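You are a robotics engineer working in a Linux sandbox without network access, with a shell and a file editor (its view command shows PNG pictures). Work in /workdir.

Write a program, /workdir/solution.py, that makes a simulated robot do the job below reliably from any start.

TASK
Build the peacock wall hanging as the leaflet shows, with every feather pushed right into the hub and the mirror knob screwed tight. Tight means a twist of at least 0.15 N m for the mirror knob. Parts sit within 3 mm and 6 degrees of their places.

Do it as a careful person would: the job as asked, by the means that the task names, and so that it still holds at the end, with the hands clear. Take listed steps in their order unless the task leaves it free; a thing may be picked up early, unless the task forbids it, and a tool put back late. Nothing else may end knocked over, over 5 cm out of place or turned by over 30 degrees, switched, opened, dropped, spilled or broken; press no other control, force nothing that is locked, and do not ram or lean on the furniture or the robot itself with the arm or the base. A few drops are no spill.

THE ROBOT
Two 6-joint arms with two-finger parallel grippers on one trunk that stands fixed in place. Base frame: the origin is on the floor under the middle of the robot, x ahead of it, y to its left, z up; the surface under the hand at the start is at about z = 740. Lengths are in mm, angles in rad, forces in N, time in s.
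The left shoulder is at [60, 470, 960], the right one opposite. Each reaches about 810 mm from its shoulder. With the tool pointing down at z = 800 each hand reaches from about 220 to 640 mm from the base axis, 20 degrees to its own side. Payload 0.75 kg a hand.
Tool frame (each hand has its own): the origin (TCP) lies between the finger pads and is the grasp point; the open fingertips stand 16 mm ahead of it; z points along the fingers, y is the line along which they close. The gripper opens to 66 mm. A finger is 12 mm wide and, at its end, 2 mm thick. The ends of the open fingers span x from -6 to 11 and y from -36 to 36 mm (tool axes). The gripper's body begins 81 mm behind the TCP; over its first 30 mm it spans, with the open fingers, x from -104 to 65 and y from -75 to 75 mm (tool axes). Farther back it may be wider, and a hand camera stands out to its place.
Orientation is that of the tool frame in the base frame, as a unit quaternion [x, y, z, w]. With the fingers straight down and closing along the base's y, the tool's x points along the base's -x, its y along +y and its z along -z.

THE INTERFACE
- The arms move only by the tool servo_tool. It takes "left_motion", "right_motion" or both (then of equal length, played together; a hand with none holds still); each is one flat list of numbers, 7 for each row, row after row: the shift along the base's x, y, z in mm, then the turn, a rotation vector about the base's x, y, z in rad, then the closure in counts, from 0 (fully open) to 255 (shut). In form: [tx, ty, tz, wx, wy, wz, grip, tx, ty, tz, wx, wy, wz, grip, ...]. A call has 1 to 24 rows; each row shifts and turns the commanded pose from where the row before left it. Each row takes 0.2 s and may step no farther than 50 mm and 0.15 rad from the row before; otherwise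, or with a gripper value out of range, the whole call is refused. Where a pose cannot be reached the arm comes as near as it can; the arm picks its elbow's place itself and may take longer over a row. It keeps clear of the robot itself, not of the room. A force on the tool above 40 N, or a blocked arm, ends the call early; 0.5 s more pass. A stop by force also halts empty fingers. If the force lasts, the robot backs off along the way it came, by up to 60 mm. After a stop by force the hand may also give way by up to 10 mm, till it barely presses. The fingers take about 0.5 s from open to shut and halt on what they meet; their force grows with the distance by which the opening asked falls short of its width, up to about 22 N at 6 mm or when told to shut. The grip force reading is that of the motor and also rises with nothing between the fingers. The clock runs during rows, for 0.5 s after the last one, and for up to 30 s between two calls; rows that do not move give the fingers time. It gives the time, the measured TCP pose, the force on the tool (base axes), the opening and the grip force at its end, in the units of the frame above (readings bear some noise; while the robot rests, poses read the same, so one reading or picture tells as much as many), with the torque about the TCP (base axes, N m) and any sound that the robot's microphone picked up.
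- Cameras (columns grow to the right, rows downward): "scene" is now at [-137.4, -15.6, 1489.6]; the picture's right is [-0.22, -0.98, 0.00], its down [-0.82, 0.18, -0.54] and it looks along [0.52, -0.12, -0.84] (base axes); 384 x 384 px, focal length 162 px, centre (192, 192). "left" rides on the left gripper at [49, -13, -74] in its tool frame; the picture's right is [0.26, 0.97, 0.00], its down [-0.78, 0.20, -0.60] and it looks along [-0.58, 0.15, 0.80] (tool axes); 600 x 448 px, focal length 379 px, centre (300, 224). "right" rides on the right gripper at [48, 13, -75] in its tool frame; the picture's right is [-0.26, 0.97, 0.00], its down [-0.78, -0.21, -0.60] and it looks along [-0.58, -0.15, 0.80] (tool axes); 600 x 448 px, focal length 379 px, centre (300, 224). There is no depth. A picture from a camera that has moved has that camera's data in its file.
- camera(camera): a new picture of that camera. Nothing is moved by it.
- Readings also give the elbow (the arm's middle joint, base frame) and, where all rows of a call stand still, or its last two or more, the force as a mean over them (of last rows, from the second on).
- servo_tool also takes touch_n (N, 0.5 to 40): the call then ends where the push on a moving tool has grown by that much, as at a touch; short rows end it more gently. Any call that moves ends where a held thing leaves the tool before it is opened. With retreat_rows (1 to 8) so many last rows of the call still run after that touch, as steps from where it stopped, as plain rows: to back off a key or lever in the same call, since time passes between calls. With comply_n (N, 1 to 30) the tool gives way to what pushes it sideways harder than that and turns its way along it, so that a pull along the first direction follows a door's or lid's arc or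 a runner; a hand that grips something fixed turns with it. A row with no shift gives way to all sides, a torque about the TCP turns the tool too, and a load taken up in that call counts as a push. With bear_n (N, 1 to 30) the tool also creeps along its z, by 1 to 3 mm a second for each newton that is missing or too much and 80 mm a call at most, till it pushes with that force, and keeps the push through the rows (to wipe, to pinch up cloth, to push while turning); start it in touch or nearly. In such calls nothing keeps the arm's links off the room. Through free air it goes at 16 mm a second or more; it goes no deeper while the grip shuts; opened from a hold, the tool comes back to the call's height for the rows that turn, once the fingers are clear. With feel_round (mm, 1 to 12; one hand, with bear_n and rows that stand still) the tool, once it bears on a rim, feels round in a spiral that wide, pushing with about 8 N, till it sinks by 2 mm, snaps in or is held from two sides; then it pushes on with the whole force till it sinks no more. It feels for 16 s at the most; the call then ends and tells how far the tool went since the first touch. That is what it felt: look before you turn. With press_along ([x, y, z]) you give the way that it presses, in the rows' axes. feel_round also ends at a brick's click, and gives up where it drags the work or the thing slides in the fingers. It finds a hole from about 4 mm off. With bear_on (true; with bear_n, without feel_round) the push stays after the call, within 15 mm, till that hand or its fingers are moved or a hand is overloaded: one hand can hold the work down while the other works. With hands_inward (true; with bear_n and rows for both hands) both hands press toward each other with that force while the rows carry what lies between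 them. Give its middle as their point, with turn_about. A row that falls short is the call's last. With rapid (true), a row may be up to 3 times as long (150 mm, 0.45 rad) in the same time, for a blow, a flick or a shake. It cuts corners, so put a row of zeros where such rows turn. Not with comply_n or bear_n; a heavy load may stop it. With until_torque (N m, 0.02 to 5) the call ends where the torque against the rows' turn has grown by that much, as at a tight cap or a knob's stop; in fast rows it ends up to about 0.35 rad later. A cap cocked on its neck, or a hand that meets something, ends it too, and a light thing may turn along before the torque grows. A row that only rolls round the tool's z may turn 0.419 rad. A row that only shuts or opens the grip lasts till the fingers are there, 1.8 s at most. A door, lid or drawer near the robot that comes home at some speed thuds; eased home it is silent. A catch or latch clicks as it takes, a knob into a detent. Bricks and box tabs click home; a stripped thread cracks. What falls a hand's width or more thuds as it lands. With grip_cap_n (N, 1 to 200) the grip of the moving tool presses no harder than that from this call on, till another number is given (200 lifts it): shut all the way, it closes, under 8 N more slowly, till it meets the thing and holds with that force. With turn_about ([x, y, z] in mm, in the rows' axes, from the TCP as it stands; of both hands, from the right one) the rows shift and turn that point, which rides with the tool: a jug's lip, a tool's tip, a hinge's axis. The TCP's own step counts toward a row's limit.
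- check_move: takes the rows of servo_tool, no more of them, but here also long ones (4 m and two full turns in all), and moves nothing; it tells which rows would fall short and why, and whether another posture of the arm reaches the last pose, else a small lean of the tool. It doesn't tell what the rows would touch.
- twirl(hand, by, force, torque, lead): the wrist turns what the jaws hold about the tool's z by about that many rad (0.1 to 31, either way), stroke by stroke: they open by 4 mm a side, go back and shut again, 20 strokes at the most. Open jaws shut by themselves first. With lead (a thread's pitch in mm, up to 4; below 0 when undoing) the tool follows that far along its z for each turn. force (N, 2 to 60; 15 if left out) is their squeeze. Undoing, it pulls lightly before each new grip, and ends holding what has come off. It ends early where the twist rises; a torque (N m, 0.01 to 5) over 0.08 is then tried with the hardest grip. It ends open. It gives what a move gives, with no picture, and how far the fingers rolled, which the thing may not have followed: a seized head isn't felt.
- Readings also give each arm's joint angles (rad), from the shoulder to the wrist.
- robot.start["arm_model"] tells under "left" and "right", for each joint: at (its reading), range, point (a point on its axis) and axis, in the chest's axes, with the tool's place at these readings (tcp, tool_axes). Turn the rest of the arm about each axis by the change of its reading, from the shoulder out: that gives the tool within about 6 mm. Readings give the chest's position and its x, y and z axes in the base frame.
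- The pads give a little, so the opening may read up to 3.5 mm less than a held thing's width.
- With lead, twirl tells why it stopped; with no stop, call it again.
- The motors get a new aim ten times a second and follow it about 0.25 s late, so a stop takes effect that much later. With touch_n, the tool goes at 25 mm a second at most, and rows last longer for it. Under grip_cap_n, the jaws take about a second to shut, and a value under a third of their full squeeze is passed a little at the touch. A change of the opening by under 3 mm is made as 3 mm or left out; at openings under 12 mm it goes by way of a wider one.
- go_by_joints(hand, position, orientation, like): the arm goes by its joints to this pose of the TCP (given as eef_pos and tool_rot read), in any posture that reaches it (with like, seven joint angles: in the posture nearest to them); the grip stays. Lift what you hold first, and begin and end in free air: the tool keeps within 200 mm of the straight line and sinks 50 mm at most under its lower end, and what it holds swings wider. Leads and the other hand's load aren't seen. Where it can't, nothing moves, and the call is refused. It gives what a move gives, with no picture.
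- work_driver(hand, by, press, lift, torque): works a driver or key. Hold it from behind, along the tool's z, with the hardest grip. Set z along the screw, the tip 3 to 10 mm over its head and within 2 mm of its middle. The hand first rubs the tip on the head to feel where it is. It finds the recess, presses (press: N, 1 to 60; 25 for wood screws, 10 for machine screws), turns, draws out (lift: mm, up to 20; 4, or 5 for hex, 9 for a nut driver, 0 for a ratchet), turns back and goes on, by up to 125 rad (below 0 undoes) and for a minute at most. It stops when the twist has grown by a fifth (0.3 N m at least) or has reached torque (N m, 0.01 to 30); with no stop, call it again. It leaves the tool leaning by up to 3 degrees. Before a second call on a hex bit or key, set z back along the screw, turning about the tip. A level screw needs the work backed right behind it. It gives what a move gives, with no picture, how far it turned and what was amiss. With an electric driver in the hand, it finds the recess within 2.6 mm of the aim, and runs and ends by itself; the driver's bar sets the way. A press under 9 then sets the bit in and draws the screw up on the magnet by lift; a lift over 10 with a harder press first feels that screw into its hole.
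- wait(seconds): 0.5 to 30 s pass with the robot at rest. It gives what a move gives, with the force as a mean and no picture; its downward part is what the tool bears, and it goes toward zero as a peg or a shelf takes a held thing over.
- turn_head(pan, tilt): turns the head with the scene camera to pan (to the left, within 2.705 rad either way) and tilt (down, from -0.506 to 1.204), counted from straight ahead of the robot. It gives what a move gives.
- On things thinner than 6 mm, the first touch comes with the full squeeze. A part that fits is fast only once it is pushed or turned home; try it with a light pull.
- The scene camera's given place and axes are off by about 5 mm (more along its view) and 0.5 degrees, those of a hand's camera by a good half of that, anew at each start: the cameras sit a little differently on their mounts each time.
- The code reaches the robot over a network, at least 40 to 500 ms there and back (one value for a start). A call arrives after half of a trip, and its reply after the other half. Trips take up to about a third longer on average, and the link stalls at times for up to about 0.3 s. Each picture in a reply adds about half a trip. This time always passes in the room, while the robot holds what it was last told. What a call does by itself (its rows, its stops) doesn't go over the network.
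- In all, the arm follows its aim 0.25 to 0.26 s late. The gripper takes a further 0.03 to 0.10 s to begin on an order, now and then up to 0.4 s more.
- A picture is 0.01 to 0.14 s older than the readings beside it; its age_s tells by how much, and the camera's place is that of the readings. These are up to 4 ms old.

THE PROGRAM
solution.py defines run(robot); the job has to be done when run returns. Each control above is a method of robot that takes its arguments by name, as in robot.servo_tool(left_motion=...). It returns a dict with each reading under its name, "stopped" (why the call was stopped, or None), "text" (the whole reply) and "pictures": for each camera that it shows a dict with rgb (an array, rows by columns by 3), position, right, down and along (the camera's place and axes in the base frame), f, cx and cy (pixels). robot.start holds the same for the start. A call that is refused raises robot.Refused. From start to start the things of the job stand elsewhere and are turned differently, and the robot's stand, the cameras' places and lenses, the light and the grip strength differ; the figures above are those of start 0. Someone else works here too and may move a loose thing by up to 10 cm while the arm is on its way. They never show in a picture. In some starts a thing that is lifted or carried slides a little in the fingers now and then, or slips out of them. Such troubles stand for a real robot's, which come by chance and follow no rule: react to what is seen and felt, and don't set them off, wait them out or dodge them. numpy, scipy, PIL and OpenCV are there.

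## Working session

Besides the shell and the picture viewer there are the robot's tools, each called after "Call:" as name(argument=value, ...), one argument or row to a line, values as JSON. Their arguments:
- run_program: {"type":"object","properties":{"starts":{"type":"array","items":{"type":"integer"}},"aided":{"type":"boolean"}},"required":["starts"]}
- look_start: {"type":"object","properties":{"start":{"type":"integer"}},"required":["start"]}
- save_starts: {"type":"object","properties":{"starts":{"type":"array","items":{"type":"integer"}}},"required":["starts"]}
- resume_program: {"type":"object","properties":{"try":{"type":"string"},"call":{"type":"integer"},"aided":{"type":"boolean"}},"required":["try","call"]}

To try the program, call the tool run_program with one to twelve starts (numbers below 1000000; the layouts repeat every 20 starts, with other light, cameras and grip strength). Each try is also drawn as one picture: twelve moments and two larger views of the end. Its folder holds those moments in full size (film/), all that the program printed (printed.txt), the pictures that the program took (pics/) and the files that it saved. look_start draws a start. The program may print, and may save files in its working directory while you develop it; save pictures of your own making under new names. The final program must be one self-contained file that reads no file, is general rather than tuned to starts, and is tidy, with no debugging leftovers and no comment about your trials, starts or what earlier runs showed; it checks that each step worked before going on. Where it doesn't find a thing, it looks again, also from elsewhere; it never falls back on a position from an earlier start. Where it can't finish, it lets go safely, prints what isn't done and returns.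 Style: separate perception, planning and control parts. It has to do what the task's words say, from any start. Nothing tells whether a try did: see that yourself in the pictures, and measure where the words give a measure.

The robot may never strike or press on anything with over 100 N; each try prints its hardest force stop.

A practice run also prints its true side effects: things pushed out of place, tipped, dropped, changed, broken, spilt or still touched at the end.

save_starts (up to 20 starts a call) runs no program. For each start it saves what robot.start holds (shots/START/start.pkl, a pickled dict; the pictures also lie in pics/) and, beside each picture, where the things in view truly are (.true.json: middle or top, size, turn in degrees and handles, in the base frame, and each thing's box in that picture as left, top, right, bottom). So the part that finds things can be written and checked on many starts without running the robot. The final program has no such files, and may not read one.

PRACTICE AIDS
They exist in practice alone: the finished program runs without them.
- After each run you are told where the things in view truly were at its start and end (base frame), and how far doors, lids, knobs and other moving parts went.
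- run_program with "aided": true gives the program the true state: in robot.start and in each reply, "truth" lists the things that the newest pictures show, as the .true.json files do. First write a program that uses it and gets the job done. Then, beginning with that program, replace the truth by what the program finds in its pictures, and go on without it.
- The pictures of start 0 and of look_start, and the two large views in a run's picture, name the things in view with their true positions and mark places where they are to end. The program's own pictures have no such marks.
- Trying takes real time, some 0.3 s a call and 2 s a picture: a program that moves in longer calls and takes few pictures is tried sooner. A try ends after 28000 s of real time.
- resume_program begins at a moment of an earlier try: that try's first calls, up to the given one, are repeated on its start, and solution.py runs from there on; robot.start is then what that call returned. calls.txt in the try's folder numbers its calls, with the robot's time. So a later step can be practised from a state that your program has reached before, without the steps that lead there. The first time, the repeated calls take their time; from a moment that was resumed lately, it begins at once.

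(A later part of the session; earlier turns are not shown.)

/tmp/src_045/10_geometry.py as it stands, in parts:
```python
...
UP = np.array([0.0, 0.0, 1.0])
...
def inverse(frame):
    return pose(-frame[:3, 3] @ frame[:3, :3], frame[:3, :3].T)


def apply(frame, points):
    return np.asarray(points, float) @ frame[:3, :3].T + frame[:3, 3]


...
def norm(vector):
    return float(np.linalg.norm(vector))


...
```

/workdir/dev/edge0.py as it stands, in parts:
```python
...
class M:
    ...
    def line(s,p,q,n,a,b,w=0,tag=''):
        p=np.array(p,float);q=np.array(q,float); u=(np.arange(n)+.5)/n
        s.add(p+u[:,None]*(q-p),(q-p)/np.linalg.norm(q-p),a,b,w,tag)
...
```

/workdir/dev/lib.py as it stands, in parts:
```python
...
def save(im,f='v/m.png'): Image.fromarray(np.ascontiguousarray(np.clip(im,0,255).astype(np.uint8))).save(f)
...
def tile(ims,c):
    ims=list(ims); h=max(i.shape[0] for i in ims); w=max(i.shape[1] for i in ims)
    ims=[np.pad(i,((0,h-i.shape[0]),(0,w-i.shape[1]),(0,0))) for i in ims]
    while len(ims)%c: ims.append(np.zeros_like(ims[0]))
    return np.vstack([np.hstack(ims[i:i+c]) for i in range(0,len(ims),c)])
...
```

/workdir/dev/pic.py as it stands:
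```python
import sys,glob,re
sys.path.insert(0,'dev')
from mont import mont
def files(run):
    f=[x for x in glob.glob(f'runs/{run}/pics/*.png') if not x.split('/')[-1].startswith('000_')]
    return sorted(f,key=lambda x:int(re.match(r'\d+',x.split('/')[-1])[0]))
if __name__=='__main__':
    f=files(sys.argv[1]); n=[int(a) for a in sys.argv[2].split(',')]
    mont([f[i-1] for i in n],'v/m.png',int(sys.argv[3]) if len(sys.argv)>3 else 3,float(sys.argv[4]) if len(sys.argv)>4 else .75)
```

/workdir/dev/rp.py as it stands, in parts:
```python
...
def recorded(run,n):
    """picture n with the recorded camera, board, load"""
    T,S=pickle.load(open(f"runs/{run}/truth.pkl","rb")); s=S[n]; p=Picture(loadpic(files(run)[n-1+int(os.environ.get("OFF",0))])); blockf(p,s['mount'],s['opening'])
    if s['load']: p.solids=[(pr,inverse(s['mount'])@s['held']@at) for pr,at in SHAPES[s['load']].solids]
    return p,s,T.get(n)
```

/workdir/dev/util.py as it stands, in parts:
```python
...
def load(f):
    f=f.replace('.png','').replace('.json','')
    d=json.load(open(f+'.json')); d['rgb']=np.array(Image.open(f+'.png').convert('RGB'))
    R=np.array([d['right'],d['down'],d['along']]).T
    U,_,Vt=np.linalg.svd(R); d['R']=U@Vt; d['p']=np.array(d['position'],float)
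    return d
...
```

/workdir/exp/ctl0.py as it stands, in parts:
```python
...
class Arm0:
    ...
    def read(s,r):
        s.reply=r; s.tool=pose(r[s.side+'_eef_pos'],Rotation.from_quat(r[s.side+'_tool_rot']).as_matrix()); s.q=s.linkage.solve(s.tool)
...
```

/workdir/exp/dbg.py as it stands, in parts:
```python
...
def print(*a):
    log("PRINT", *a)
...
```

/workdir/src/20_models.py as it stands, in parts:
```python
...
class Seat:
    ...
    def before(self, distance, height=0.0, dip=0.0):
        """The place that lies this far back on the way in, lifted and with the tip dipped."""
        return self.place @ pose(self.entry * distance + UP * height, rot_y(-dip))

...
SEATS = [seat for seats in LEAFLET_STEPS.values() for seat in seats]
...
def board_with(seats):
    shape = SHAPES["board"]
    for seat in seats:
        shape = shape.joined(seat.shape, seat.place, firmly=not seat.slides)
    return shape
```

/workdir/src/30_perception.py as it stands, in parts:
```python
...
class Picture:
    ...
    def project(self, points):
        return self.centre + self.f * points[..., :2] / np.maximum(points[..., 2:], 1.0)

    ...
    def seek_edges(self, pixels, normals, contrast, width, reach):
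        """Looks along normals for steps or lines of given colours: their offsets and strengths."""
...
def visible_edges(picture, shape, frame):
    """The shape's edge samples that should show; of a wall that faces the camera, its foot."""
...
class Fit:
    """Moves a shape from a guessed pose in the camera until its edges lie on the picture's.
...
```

```bash
cd /workdir && cat src/40_planning.py
```

```text
# ======================================================================================
# Planning
# ======================================================================================

TRAVEL_Z = 828.0
CARRY_ROOM = 14.0
LOOK_HEIGHT = 85.0
RELAY_COST = 4.0
DRAG_COST = 2.0
DRAG_LEG = 60.0
MAX_OVERHANG = 80.0
LEAST_FOOTING = 55.0
NUDGE = 30.0
STROKE = 2.7
ROUTES = ((0, np.inf), (TRAVEL_Z, 500), (870, np.inf), (870, 460), (900, 380))


class Grasp:
    """A way to hold a thing: frame is the tool's pose in the thing's frame.

    A final grasp leaves the hand camera a good view of the part's way into its seat.
    """
    way = UP

    def __init__(self, spot, width, yaw, cost=0.0, final=True, turn=0, pitch=0, roll=0, height=2.3):
        self.width, self.final = width, final and abs(pitch) <= 20 and not roll
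        self.cost = cost + abs(turn) / 20 + (pitch / 15) ** 2 + abs(roll) / 6
        height += 3 * np.cos(pitch * DEG) + 4.85 * abs(np.sin(pitch * DEG)) + (width / 2 + 4) * abs(np.sin(roll * DEG))
        hand = pose(rotation=rot_y(pitch * DEG) @ rot_x(np.pi + roll * DEG)) @ pose(3 * UP - FINGERTIP)
        self.frame = self.release = flat(*spot, height, (yaw + turn) * DEG) @ hand
        self.squared = flat(*spot, height, yaw * DEG) @ hand


class Pinch:
    """A way to hold a tumbled part, coming from way, and to let go of it so that it ends face up.

    The part lines up with the fingers as they shut. release is the tool's pose in the frame of the part at rest.
    """
    final = False
    UPS = np.array([rot_y(pitch * DEG) @ rot_x(roll * DEG) @ -UP
                    for pitch, roll in product(range(-84, 85, 4), range(-54, 55, 6))])

    def __init__(self, part, tool, site, width, way):
        self.width, self.frame, self.way = width, inverse(part.place) @ tool, way @ part.place[:3, :3]
        point, across = site
        line = self.frame[:3, 1] * np.sign(self.frame[:3, 1] @ across)
        self.squared = turning_about(point, swing(line, across)) @ self.frame
        self.release, self.cost = self.best_release(part.shape)
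        self.cost += norm(line - across) * 4

    def best_release(self, shape):
        """Weighs how far the part is past its balance against how far it has to drop for the hand to keep clear."""
        ups = np.r_[[UP], self.UPS @ self.squared[:3, :3].T]
        hand = hand_points(round(self.width) + 10)
        lowest = (ups @ apply(self.squared, hand).T - np.where(hand[:, 2] < -60, 12, 2)).min(1)
        heights = ups @ shape.corners.T
        pivots, drops = shape.corners[heights.argmin(1)], np.maximum(heights.min(1) - lowest, 0)
        tilts = np.arccos(np.clip(ups[:, 2], -1, 1))
        spans = ((shape.centre - pivots) * ups)[:, :2].sum(1) / np.maximum(np.sin(tilts), 0.01)
        beyond = np.pi / 2 - tilts - np.arctan2(shape.centre[2], np.maximum(spans, 10))
        leans = np.arccos(np.clip(-ups @ self.squared[:3, 2], -1, 1))
        costs = np.maximum(25 * DEG - beyond, 0) / (8 * DEG) + tilts + drops / 8 + leans ** 2
        best = costs.argmin()
        tilted = turning_about(pivots[best] * (1, 1, 0), swing(ups[best], UP))
        height = drops[best] + 1 - apply(tilted, shape.corners)[:, 2].min()
        return raised(tilted, height) @ self.squared, costs[best]


PITCHES = (0, -10, 10, -20, 20, -30, 30)


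def feather_grasps(head, head_width, stem):
    grasps = [Grasp((head, 0), head_width, yaw, final=not yaw, turn=turn, pitch=pitch, roll=roll)
              for yaw, turn, pitch, roll in product((0, 180), (0, -10, 10), PITCHES, (0, -6, 6))]
    return grasps + [Grasp((x, 0), 7, yaw, 1.5, False, pitch=pitch, roll=roll)
                     for x, yaw, pitch, roll in product(stem, (0, 180), (*PITCHES, -42, 42), (0, -12, 12, -24, 24))]


def slab_grasps(spots):
    """Each spot is a point, the direction across which it is gripped, the width there and a cost."""
    return [Grasp(spot, width, across + flip, cost, pitch=pitch, roll=roll)
            for (spot, across, width, cost), flip, pitch, roll in product(spots, (90, -90), PITCHES, (0, -5, 5))]


def wing_grasps(side):
    return slab_grasps([((26 * side, -15), 37 * side, 40, 0), ((27.5 * side, -15), 55 * side, 42, 0.3),
                        ((28 * side, -14), 72 * side, 44, 0.6)])


GRASPS = {name: sorted(grasps, key=lambda grasp: grasp.cost) for name, grasps in {
    "short feather": feather_grasps(52, 24, [20]),
    "long feather": feather_grasps(90.5, 30.4, [52, 25]),
    "right wing": wing_grasps(1),
    "left wing": wing_grasps(-1),
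    "body": slab_grasps([((0, -13), 0, 40, 0), ((1.2, 25), 0, 16, 1.0)]),
    "knob": [Grasp(heading(yaw * DEG)[:2] * 0.3, 27, yaw, pitch=pitch, height=4)
             for yaw, pitch in product(range(0, 360, 30), PITCHES)],
    "board": [Grasp(pin, width, yaw, cost, pitch=pitch, height=height)
              for (pin, width, height, cost), yaw, pitch in product(
                  [(DOWEL, 6, 18, 0), (STUD, 6, 27, 0.5), (STUD, 6, 36.5, 2), (STUD, 27, 39, 0)],
                  range(0, 360, 10), PITCHES)]}.items()}


@cache
def pinch_sites(shape):
    """Where a part can be pinched: the point, the direction across it, and its width there."""
    sites = [(shape.centre + heading(yaw) * 0.3, heading(yaw), 2 * KNOB_RADIUS)
             for yaw in np.arange(0, np.pi, 10 * DEG) if shape.round]
    for grasp in GRASPS[shape.name]:
        if grasp.frame[2, 2] < -0.9999 and np.allclose(grasp.frame, grasp.squared) and not shape.round:
            site = np.r_[apply(grasp.frame, FINGERTIP)[:2], shape.centre[2]], grasp.frame[:3, 1], grasp.width
            if all(norm(site[0] - other[0]) > 0.5 for other in sites):
                sites.append(site)
    return sites + [(point, UP, shape.middle[2]) for point, _, _ in sites[:1 if shape.round else None]]


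def pushes(shape, yaw):
    """Shut fingers behind a part that is to slide in a direction: on its ground, or on a tray's rim."""
    line = pinch_sites(shape)[0][0] - np.outer(np.arange(0, 120, 0.5), heading(yaw * DEG))
    gaps = shape.solids[0][0].distance(line)
    for (height, gap), flip, pitch in product(((0, 7.5), (TRAY_HEIGHT - TRAY_FLOOR, 4.8)), (90, -90), PITCHES):
        yield Grasp(line[np.argmax(gaps > gap), :2], 0, yaw + flip, height / 7, pitch=pitch, height=height)


def board_holds():
    """Shut fingers on bare spots of the board, leaning clear of a hand that turns the knob."""
    holds, leans = [], ((-30, 0), (-40, 0), (0, 35), (0, -35), (0, 45), (0, -45))
    for spot, yaw, (pitch, roll) in product(BARE_SPOTS, range(0, 360, 15), leans):
        hold = Grasp(spot, 0, yaw, pitch=pitch, roll=roll, height=-abs(roll) / 20)
        points = apply(hold.frame, hand_points(0))
        apart = (np.linalg.norm(points[:, :2] - STUD, axis=1) - np.where(points[:, 2] > 126, 142, 80)).min()
        hold.cost = (abs(pitch) + abs(roll) - min(apart, 50)) / 30
        if apart > 12:
            holds.append(hold)
    return sorted(holds, key=lambda hold: hold.cost)


HOLDS = board_holds()


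class Move:
    """Taking a thing with an arm, to set it into a seat or to bring it to a place; shut fingers nudge it there."""

    def __init__(self, cost, arm, thing, grasp, opening, seat=None, place=None):
        self.cost, self.arm, self.thing, self.grasp, self.opening = cost, arm, thing, grasp, opening
        self.seat, self.place, self.nudges = seat, place, not grasp.width

    @property
    def tool(self):
        return self.thing.place @ self.grasp.frame


def cheapest(options):
    return min(options, key=lambda option: option.cost, default=None)


def without_repeats(path):
    """The stops of a path that differ from the ones before them."""
    return [b for a, b in zip(path, path[1:]) if np.abs(b - a).max() > 0.002]


def clearance(points, solids, above=1.5):
    """The least level distance of points from the solids that they do not pass over."""
    least = Prism.BORDER
    for prism, frame in solids:
        low = points[points[:, 2] < frame[2, 3] + prism.top + above]
        if len(low):
            least = min(least, prism.distance(apply(inverse(frame), low)).min())
    return least


def headroom(points, solids, beside=20.0):
    """How high points are over the table, and over the solids within a level distance of them."""
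    least = points[:, 2].min() - TABLE_Z
    for prism, frame in solids:
        near = points[prism.distance(apply(inverse(frame), points)) < beside]
        least = min(least, near[:, 2].min(initial=np.inf) - frame[2, 3] - prism.top)
    return least


def way_out(board_shape, place, room):
    """How far a feather on the board has to be drawn back for its stem to have room from the hub and the body."""
    cover = [(prism, at) for prism, at in board_shape.solids if at[2, 3] + prism.top > PART_THICKNESS + 2]
    return next((by for by in range(70) if clearance(apply(place, np.array([[by, 0, 0]])), cover) >= room), 0)


@cache
def stand_off(board_shape, seat):
    """The distance from home at which a part is lined up with its seat."""
    return way_out(board_shape, seat.place, 11.5) if seat.slides else seat.gates[0] + 12


class Planner:
    """Chooses grasps, the board's place, spots to put parts down, viewpoints and routes."""

    def __init__(self, bench, arms):
        self.bench, self.arms = bench, arms
        self.failures, self.misses = Counter(), []

    def effort(self, arm, tool, margin=0.06):
        """0 for a pose that an arm takes with ease, more near its limits, and infinite where it cannot go."""
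        joints = arm.linkage.solve(tool)
        if joints is None:
            return np.inf
        joints = joints - arm.offsets
        slack = arm.linkage.slack(joints)
        if (slack <= margin / 2 or joints[2] < 0.33 + 2 * margin or joints[4] < 0.3
                or abs(joints[3]) > 1.5 or self.meets_leaflet(tool, 15 + 200 * margin)
                or tool[0, 3] < 2 * STAND_FRONT and self.meets_stand(arm.linkage.forward(joints), 10 + 100 * margin)
                or abs(tool[1, 3]) > 400 and self.sticks_out(arm, tool, 5 + 200 * margin)):
            return np.inf
        return max(0.0, 0.7 - joints[2]) * 2 + max(0.0, 2.5 - slack / 0.04) ** 3

    @staticmethod
    def meets_stand(tool, room):
        x, _, z = apply(tool, hand_points(48)).T
        return np.any((x < STAND_FRONT + room) & (z < STAND_TOP + 8))

    @staticmethod
    def sticks_out(arm, tool, room):
        """Beyond the width of the robot's stand there may be a wall."""
        wrist = tool[1, 3] - tool[1, 2] * arm.linkage.hand
        return max(np.abs(apply(tool, hand_points(48))[:, 1]).max(), abs(wrist) + 50) > STAND_HALF_WIDTH - room

    def meets_leaflet(self, tool, room):
        if self.bench.leaflet is None:
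            return False
        x, y, z = apply(inverse(self.bench.leaflet.place) @ tool, hand_points(48)).T
        return np.any((x > z * LEAFLET_LEAN - room) & (np.abs(y) < LEAFLET_HALF_WIDTH + room) & (z < LEAFLET_HEIGHT))

    def meets_rim(self, tool, opening, width, room):
        """Fingers that shut on a tray's rim would carry the tray off."""
        rims = [tray.solids(tray.place)[1] for tray in self.bench.trays]
        return clearance(apply(tool, closing_points(opening, round(width))), rims) < room

    def drawn_in(self, arm, tool, radius=np.inf):
        """The pose, moved toward the shoulder until it is within reach and within a radius, or None."""
        bearing, distance = arm.linkage.polar(tool[:3, 3] - tool[:3, 2] * arm.linkage.hand)
        for by in np.arange(max(0.0, distance - radius), 400, 5):
            nearer = shifted(tool, -heading(bearing) * by)
            if self.effort(arm, nearer, 0.0) < np.inf:
                return nearer
        return None

    def misses_near(self, tool):
        """How often the fingers have been at about this spot in vain."""
        return sum(norm(apply(tool, FINGERTIP) - spot) < 8 for spot in self.misses)

    def nearest_arms(self, point):
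        return sorted(self.arms, key=lambda arm: arm.linkage.polar(point)[1])

    def obstacles(self, place, without=()):
        """The solids that rise above the ground on which something lies at a place."""
        level = max(place[2, 3], self.bench.ground(place[:3, 3]) - 2)
        return [(prism, frame) for prism, frame in self.bench.solids(without) if frame[2, 3] + prism.top > level + 3]

    @staticmethod
    def best_opening(tool, width, solids, others):
        """The opening that leaves the fingers the most room, and that room. They must shut on none of the others."""
        openings = [min(66, width + more) for more in (18, 12, 8, 5)]
        rooms = []
        for opening in openings:
            rooms.append(min(clearance(apply(tool, hand_points(opening)), solids),
                             clearance(apply(tool, closing_points(opening, width)), others)))
            if rooms[-1] > 5:
                break
        return openings[np.argmax(rooms)], max(rooms)

    def picks(self, thing, grasps):
        """The ways in which a thing can be taken as it lies."""
        place, moves = thing.place, []
        solids, others = self.obstacles(place), self.obstacles(place, [thing])
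        for grasp, arm in product(grasps, self.arms):
            tool = place @ grasp.frame
            cost = grasp.cost + self.effort(arm, tool) + self.failures[thing, arm, grasp]
            if cost < np.inf and self.effort(arm, raised(tool, 40), 0.03) < np.inf:
                opening, room = self.best_opening(tool, round(grasp.width), solids, others)
                if room > 0.8 and not self.meets_rim(tool, opening, grasp.width, 1.5 + 5 * self.misses_near(tool)):
                    moves.append(Move(cost + (max(0.0, 5 - room) / 2) ** 2, arm, thing, grasp, opening))
        return moves

    def seat_effort(self, arm, frame, seat, board, margin=0.06):
        """How hard it is to bring a part home that is held with the tool at frame."""
        distance = stand_off(self.bench.board.shape, seat)
        places = [seat.place, seat.before(distance, 8), seat.before(distance, 45 * seat.slides)]
        return max(self.effort(arm, board @ place @ frame, margin) for place in places)

    def mounting_cost(self, arm, grasp, seat, board):
        if not grasp.final:
            return np.inf
        cost = max(self.seat_effort(arm, frame, seat, board) for frame in (grasp.frame, grasp.squared))
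        leaning_in = max(0.0, grasp.frame[0, 2]) * seat.slides
        return cost + 4 * leaning_in

    def fits_at_seat(self, grasp, seat):
        solids = self.bench.board.solids(np.eye(4))[1:]
        return clearance(apply(seat.place @ grasp.frame, hand_points(round(grasp.width) + 6)), solids) > 1.5

    def direct_moves(self, part, seats):
        """For each seat, the best way to take a part straight there, or None."""
        board = self.bench.board.place
        picks = self.picks(part, [grasp for grasp in GRASPS[part.shape.name] if grasp.final])
        best = []
        for seat in seats:
            moves = [Move(pick.cost + self.mounting_cost(pick.arm, pick.grasp, seat, board),
< truncated lines 306-364 >
...umbled part can be taken: the pinch, the opening and the fingers' room."""
        solids, skin = self.bench.solids([part]), apply(part.place, part.shape.skin[0])
        for (point, across, width), roll, side in product(pinch_sites(part.shape), (0, 10, -10, 22, -22), (1, -1)):
            x, y, z = part.place[:3, :3] @ across * side
            slope = np.arcsin(np.clip(z, -1, 1)) + roll * DEG
            if abs(slope) > 40 * DEG or part.shape.round and roll:
                continue
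            line = heading(np.arctan2(y, x)) * np.cos(slope) + UP * np.sin(slope)
            way = unit(UP - line * line[2])
            for pitch in (0, 15, -15, 30, -30, 40, -40, 46, -46):
                axes = rot(line * pitch * DEG) @ np.c_[np.cross(way, line), line, -way]
                for depth in (3.5, 1.5, -0.5):
                    tool = pose(apply(part.place, point) - way * depth, axes) @ pose(-FINGERTIP)
                    opening, room = self.room_to_pinch(tool, round(width), solids, skin)
                    if room > -1.5 and not self.meets_rim(tool, opening, width, 4):
                        pinch = Pinch(part, tool, (point, across), width, way)
                        pinch.cost += (pitch / 40) ** 2 + (3.5 - depth) / 4 + (max(0.0, 6 - room) / 2.5) ** 2
                        pinch.cost += norm(point - part.shape.centre) / 60 + (width < 10)
                        yield pinch, opening
                        break

    @staticmethod
    def room_to_pinch(tool, width, solids, skin):
        """The opening that leaves the fingers the most room beside a tumbled part and other things, and that room."""
        x, y, z = apply(inverse(tool), skin).T
        between = (z < FINGERTIP[2] + 1) & (np.abs(x - FINGERTIP[0]) < 7 + 0.3 * (FINGERTIP[2] - z))
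        half, rooms = np.abs(y[between]).max(initial=width / 2), {}
        for opening in (min(66, width + more) for more in (18, 12, 7)):
            points = apply(tool, hand_points(opening))
            if (points[:, 2] - np.where(hand_points(opening)[:, 2] < -60, 5, 1.5)).min() > TABLE_Z and z.min() > -65:
                rooms[opening] = min(opening / 2 - half, clearance(points, solids),
                                     clearance(apply(tool, closing_points(opening, width)), solids, 0) + 1)
        return max(rooms.items(), key=lambda item: item[1], default=(0, -np.inf))

    def righting_move(self, part):
        """The best way to bring a tumbled part face up to a free place, or None."""
        bench, picks = self.bench, []
        for (pinch, opening), arm in product(self.pinches(part), self.arms):
            tool = part.place @ pinch.frame
            cost = pinch.cost + self.effort(arm, tool) + self.effort(arm, raised(tool, 40), 0.03)
            cost += self.misses_near(tool)
            if cost < np.inf:
                picks.append(Move(cost, arm, part, pinch, opening))
        places = (place for place in self.free_places(part, part.middle, 70)
                  if not bench.board.covers(apply(place, part.shape.middle)))
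        places = list(islice(places, 600))
        log("  righting", len(picks), len(places), sorted(round(pick.cost, 1) for pick in picks)[:3])  # DBG
        for move in sorted(picks, key=lambda pick: pick.cost)[:40]:
            for place in places:
                tool = place @ move.grasp.release
                if (self.room_to_let_go(move.arm, part, move.grasp, place) and self.effort(move.arm, tool) < 0.3
                        and clearance(apply(tool, hand_points(66)), self.obstacles(place, [part]), 6) > 18):
                    move.place = place
                    return move
        return None

    def nudge_move(self, part):
        """The best way to slide a part that cannot be taken into the open and toward an arm, or None."""
        bench, solids, moves = self.bench, self.obstacles(part.place, [part]), []
        rim = apply(part.place, part.shape.rim)
        for yaw in range(0, 360, 15):
            shift = part.place[:3, :3] @ heading(yaw * DEG) * NUDGE
            rooms = [clearance(rim + shift * share, solids) for share in (0, 0.25, 0.5, 0.75, 1)]
            if (min(rooms) < min(rooms[0] - 1, 3) or shift[0] < 0 and rim[:, 0].min() + shift[0] < bench.front + 10
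                    or bench.ground(part.middle + shift) != bench.ground(part.middle)):
                continue
            for push, arm in product(pushes(part.shape, yaw), self.arms):
                tools = [shifted(part.place @ push.frame, by) for by in (0, shift, 40 * UP)]
                cost = push.cost + self.misses_near(tools[0]) + sum(self.effort(arm, tool) for tool in tools)
                cost += abs(arm.linkage.polar(part.middle + shift)[1] - 400) / 30 - rooms[-1] / 3
                if cost < np.inf and all(clearance(apply(tool, hand_points(0)), solids, -1) > 2 for tool in tools):
                    moves.append(Move(cost, arm, part, push, 0, place=shifted(part.place, shift)))
        return cheapest(moves)

    def next_move(self, parts, seats):
        """Pairs parts with seats and returns the first move; a part that lies on the board goes first."""
        bench = self.bench
        for part in parts:
            if (seat := bench.seat_of(part)) in seats:
                return self.refit_move(part, seat)
        table = [self.direct_moves(part, seats) for part in parts]
        costs = np.array([[min(move.cost if move else np.inf, 2 * RELAY_COST) + 100 * (part.shape is not seat.shape)
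                           for move, seat in zip(moves, seats)] for moves, part in zip(table, parts)])
        pairs = sorted(zip(*linear_sum_assignment(costs)),
                       key=lambda pair: (not bench.board.covers(parts[pair[0]].middle), costs[pair]))
        for row, column in pairs:
            moves = [table[row][column]]
            if costs[row, column] > RELAY_COST + 1:
                moves.append(self.relay_move(parts[row], [seats[column]]))
            if any(moves):
                return cheapest(filter(None, moves))
        blocked = (part for part in parts if not self.picks(part, GRASPS[part.shape.name]))
        return next(filter(None, map(self.nudge_move, blocked)), None)

    def board_cost(self, board, seats):
        """How hard it is to fill the seats with the board at a place."""
        total = 6 * RELAY_COST * (KNOB_SEAT in seats and self.knob_plan(board) is None)
        for seat in seats:
            supply = [part.middle for part in self.bench.parts(seat.shape)] or [board[:3, 3]]
            supplier, best = self.nearest_arms(np.mean(supply, 0))[0], 6 * RELAY_COST
            for grasp, arm in product(GRASPS[seat.shape.name], self.arms):
                cost = grasp.cost + RELAY_COST * (arm is not supplier)
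                if cost < best:
                    best = min(best, cost + self.mounting_cost(arm, grasp, seat, board))
            total += best
        return total

    def overhang(self):
        """How much too far the board juts out over the table's edge, by its rim or by its centre of mass."""
        board = self.bench.board
        rim, centre = apply(board.place, board.shape.rim), apply(board.place, BOARD_CENTRE)
        return self.bench.front - min(rim[:, 0].min() + MAX_OVERHANG, centre[0] - LEAST_FOOTING)

    def would_help(self, shift, parts, seats):
        """Whether there would be a move for one of the parts with the board shifted."""
        bench = copy(self.bench)
        moved = {thing: Thing(Belief(), thing.shape).put(shifted(thing.place, shift), (1, 1, 1, 0.01))
                 for thing in bench.board_and_riders()}
        bench.board, bench.loose = moved[bench.board], [moved.get(part, part) for part in bench.loose]
        return Planner(bench, self.arms).next_move([moved.get(part, part) for part in parts], seats) is not None

    def board_move(self, seats, parts=()):
        """The next leg on which to draw the board toward a better place, or None if it may stay.

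        With parts, only a place will do at which there is a move for one of them.
        """
        bench, board = self.bench, self.bench.board
        others = [*bench.trays, *bench.fixtures, *(part for part in bench.loose if not board.covers(part.middle))]
        solids = [solid for thing in others for solid in thing.solids(thing.place)]
        rim = apply(raised(board.place, -BOARD_THICKNESS), board.shape.rim)
        room, overhang = clearance(rim, solids), self.overhang()

        def is_free(shift):
            return (shift[0] >= min(overhang, 0) and clearance(rim + shift, solids) > 12
                    and all(clearance(rim + shift * share, solids) > min(room - 1, 8) for share in (0.25, 0.5, 0.75)))

        def cost_of(shift):
            return (self.board_cost(shifted(board.place, shift), seats) + norm(shift) / 200
                    + max(0.0, overhang - shift[0] + 40) / 10 + max(0.0, overhang - shift[0]) / 4)

        limit, tried = np.inf if parts else cost_of(np.zeros(3)) - DRAG_COST, []
        shifts = [np.array(shift) for shift in product(np.arange(-280, 121, 20), np.arange(-240, 241, 20), [0.0])]
        costs = [(cost_of(shift), shift) for shift in shifts if limit > 0 and norm(shift) > 15 and is_free(shift)]
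        log("  board cost", limit + DRAG_COST, sorted(((round(c, 1), s[:2].tolist()) for c, s in costs))[:2])  # DBG
        for cost, shift in sorted(costs, key=lambda option: option[0]):
            if cost < limit and all(norm(shift - other) > 25 for other in tried):
                tried.append(shift)
                move = self.drag_move(shift / np.ceil(norm(shift) / DRAG_LEG))
                if move and (not parts or self.would_help(shift, parts, seats)):
                    return move
        return None

    def drag_move(self, shift):
        """A pin or the knob is drawn along the line on which the fingers close, or it would slide out of them."""
        board = self.bench.board
        grasps = [grasp for grasp in GRASPS["board"] if (grasp.width > KNOB_RADIUS) == (KNOB_SEAT in self.bench.filled)
                  and abs(board.place[:3, :3] @ grasp.frame[:3, 1] @ shift) > 0.99 * norm(shift)]
        moves = self.picks(board, grasps)
        for move in moves:
            move.cost += self.effort(move.arm, shifted(move.tool, shift))
            move.place = shifted(board.place, shift)
        return cheapest(move for move in moves if move.cost < np.inf)

    @staticmethod
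    def over_knob(arm, board, height, roll=STROKE):
        """An arm's pose for turning the knob at a height over its seat."""
        grip = apply(board @ KNOB_SEAT.before(height), GRASPS["knob"][0].frame[2, 3] * UP)
        return downward(grip, arm.linkage.polar(grip)[0] + roll)

    def knob_plan(self, board):
        """The arm that turns the knob and the pose in which the other one holds the board down, or None."""
        for turner, holder in (self.arms, self.arms[::-1]):
            tools = [self.over_knob(turner, board, height, roll)
                     for height, roll in product((0, 20), np.linspace(-STROKE, STROKE, 7))]
            if all(self.effort(turner, tool) < np.inf for tool in tools):
                for tool in (board @ hold.frame for hold in HOLDS):
                    wrist = tool[:3, 3] - tool[:3, 2] * holder.linkage.hand
                    if ((wrist[1] - tools[0][1, 3]) * np.sign(holder.linkage.shoulder[1]) > 120
                            and tool[0, 3] > self.bench.front - 5 and self.effort(holder, tool) < 0.5
                            and self.effort(holder, raised(tool, 70), 0.03) < np.inf):
                        return turner, tool
        return None

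    @staticmethod
    def parking(arm):
        return downward(arm.linkage.shoulder + (220, 0, 0), 0)

    def viewpoint(self, arm, point, height, turn=0.0, slantwise=False):
        """A pose from which the hand camera sees a point on the table, or None."""
        bearing, solids = arm.linkage.polar(point)[0], self.bench.solids()
        options = list(product((0.45, 0.8, 1.2), (0, 0.4, -0.4, 0.9, -0.9, 1.5, -1.5, 2.2, -2.2)))
        for ahead, more in sorted(options, key=lambda option: slantwise * (abs(option[1]) - 1.5 * option[0])):
            yaw = bearing + turn + more
            tool = downward(np.r_[point[:2], TABLE_Z + height] - heading(yaw) * ahead * height, yaw)
            if (self.effort(arm, tool) < 0.3 and arm.linkage.polar(tool[:3, 3])[1] > 220
                    and clearance(apply(tool, hand_points(66)), solids, 20) > 22):
                return tool
        return None

    @staticmethod
    def sampled(arm, path):
        """The tool's poses in short steps along a path of joint angles."""
        legs = [np.linspace(a, b, 3 + int(np.abs((b - a) * (25, 25, 25, 8, 8, 6)).max()))[1:]
                for a, b in zip([arm.joints, *path], path)]
        return [arm.linkage.forward(joints + arm.offsets) for leg in legs for joints in leg]

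    def route(self, arm, goal, points, ladder=ROUTES):
        """Joint angles that lead to a pose, by way of a lifted or drawn-in arm if the tool's points need that."""
        solids, best = self.bench.solids(), (-np.inf, None)
        for height, radius in ladder:
            start, end = (raised(end, max(0.0, height - end[2, 3])) for end in (arm.tool, goal))
            stops = [self.drawn_in(arm, *stop) for stop in ([start], [start, radius], [end, radius], [end])]
            if any(stop is None for stop in stops):
                continue
            path = without_repeats([arm.joints, *(arm.joints_for(stop) for stop in (*stops, goal))])
            swept = [apply(tool, points) for tool in self.sampled(arm, path)]
            room = clearance(np.vstack(swept), solids, 6) if swept else np.inf
            if room > best[0]:
                best = room, path
            if room > 15:
                break
        log("    route", height, radius, "%.0f" % best[0])  # DBG
        return best[1]

    def carrying_route(self, arm, goal, points):
        """A route that ends over a pose and stays as low as is safe, so that what slips does not fall far."""
        path = self.route(arm, goal, points, ROUTES[1:])
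        if not path:
            return path
        solids, tools = self.bench.solids(), self.sampled(arm, path)
        swept = np.array([apply(tool, points) for tool in tools])
        heights = np.array([tool[2, 3] for tool in tools])
        needed = heights + CARRY_ROOM - [headroom(cloud, solids) for cloud in swept]
        way = np.cumsum(np.linalg.norm(np.diff(swept[..., :2], axis=0, prepend=swept[:1, :, :2]), axis=2).max(1))
        needed = (needed - 0.4 * np.abs(way[:, None] - way)).max(1)
        tools = [self.drawn_in(arm, raised(tool, by)) for tool, by in zip(tools, np.minimum(needed - heights, 0))]
        log("    carry", [round(tool[2, 3]) for tool in tools if tool is not None])  # DBG
        return without_repeats([arm.joints, *(arm.joints_for(tool) for tool in tools if tool is not None)])
```

```bash
cd /workdir && cat > dev/t_edge.py <<'E'
exec(open('dev/rp.py').read())
def marks(p,shape,fit,half=70,s=5):
    frame=fit.frame; e=visible_edges(p,shape,frame); points=e['point']
    pixels,ahead,aside=(p.project(apply(frame,points+0.1*w)) for w in (0,e['tangent'],np.cross(e['tangent'],UP)))
    normals=(ahead-pixels)[:,::-1]*(-1,1); normals/=np.linalg.norm(normals,axis=1,keepdims=True)+1e-12
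    width=np.abs(((aside-pixels)*normals).sum(1))*10*e['width']
    off,merit=p.seek_edges(pixels,normals,e['contrast'],width,2.5)
    im=cv2.resize(p.rgb,None,fx=s,fy=s,interpolation=cv2.INTER_CUBIC).clip(0,255).astype(np.uint8)
    for uv,n,o,m in zip(pixels,normals,off,merit):
        c=(0,255,0) if m>0.2 and abs(o)<1 else (255,0,255) if m>0.2 else (0,0,255)
        cv2.circle(im,tuple((uv*s*16-8).astype(int)),32,c,-1,cv2.LINE_AA,4)
        if m>0.2: cv2.line(im,tuple((uv*s*16-8).astype(int)),tuple(((uv+n*o)*s*16-8).astype(int)),c,1,cv2.LINE_AA,4)
    c=(p.project(apply(frame,shape.middle))*s).astype(int); h=half*s
    im=np.pad(im,((h,h),(h,h),(0,0))); return im[c[1]:c[1]+2*h,c[0]:c[0]+2*h]
def seat_fit(run,n,seat,filled):
    p,s,t=recorded(run,n); T,S=pickle.load(open(f'runs/{run}/truth.pkl','rb'))
    sh=board_with(tuple(filled)); g=inverse(s['camera'])@np.array(S[n+1]['board'])
    b=Fit(p,sh,g,(4,4,4,.01,.01,.05),(8,5,3,2.5)).frame
    sh=board_with(tuple(x for x in filled if x is not seat)); p.solids=[(pr,b@at) for pr,at in sh.solids]
    doubt=(4,4,0.15,0.002,0.002,0.1) if seat.slides else (0.6,0.6,4,0.03,0.03,0.03)
    f=max((Fit(p,seat.shape,b@seat.before(k),doubt) for k in (0,5,10,15)),key=lambda f:f.matched)
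    return p,f,b
E
cat > /tmp/t6.py <<'E'
exec(open('dev/t_edge.py').read())
ims=[]
for n,k,half in ((128,10,85),(129,10,55),(129,9,75)):
    p,f,b=seat_fit('062_start4413',n,SEATS[k],SEATS[:11]); print(f.matched,f.expected)
    im=marks(p,SEATS[k].shape,f,half,6); ims.append(cv2.resize(im,(660,660),interpolation=cv2.INTER_AREA))
save(tile(ims,3))
E
python3 /tmp/t6.py; grep -n "S\[.*\] *=\|_STATES\|'board'" exp/dbg.py | head
```

```text
62 110
53 111
51 115
23:            if reply.get("truth") and name == "camera": _TRUTH[_CALLS[1]] = reply["truth"]
50:    _CALLS[0] = calls[0]
57:    _SHOTS[_CALLS[1]] = dict(call=_CALLS[0], side=arm.side, joints=p.joints, opening=arm.opening, camera=self.camera(p), mount=self.mounts[arm], offsets=arm.offsets,
```

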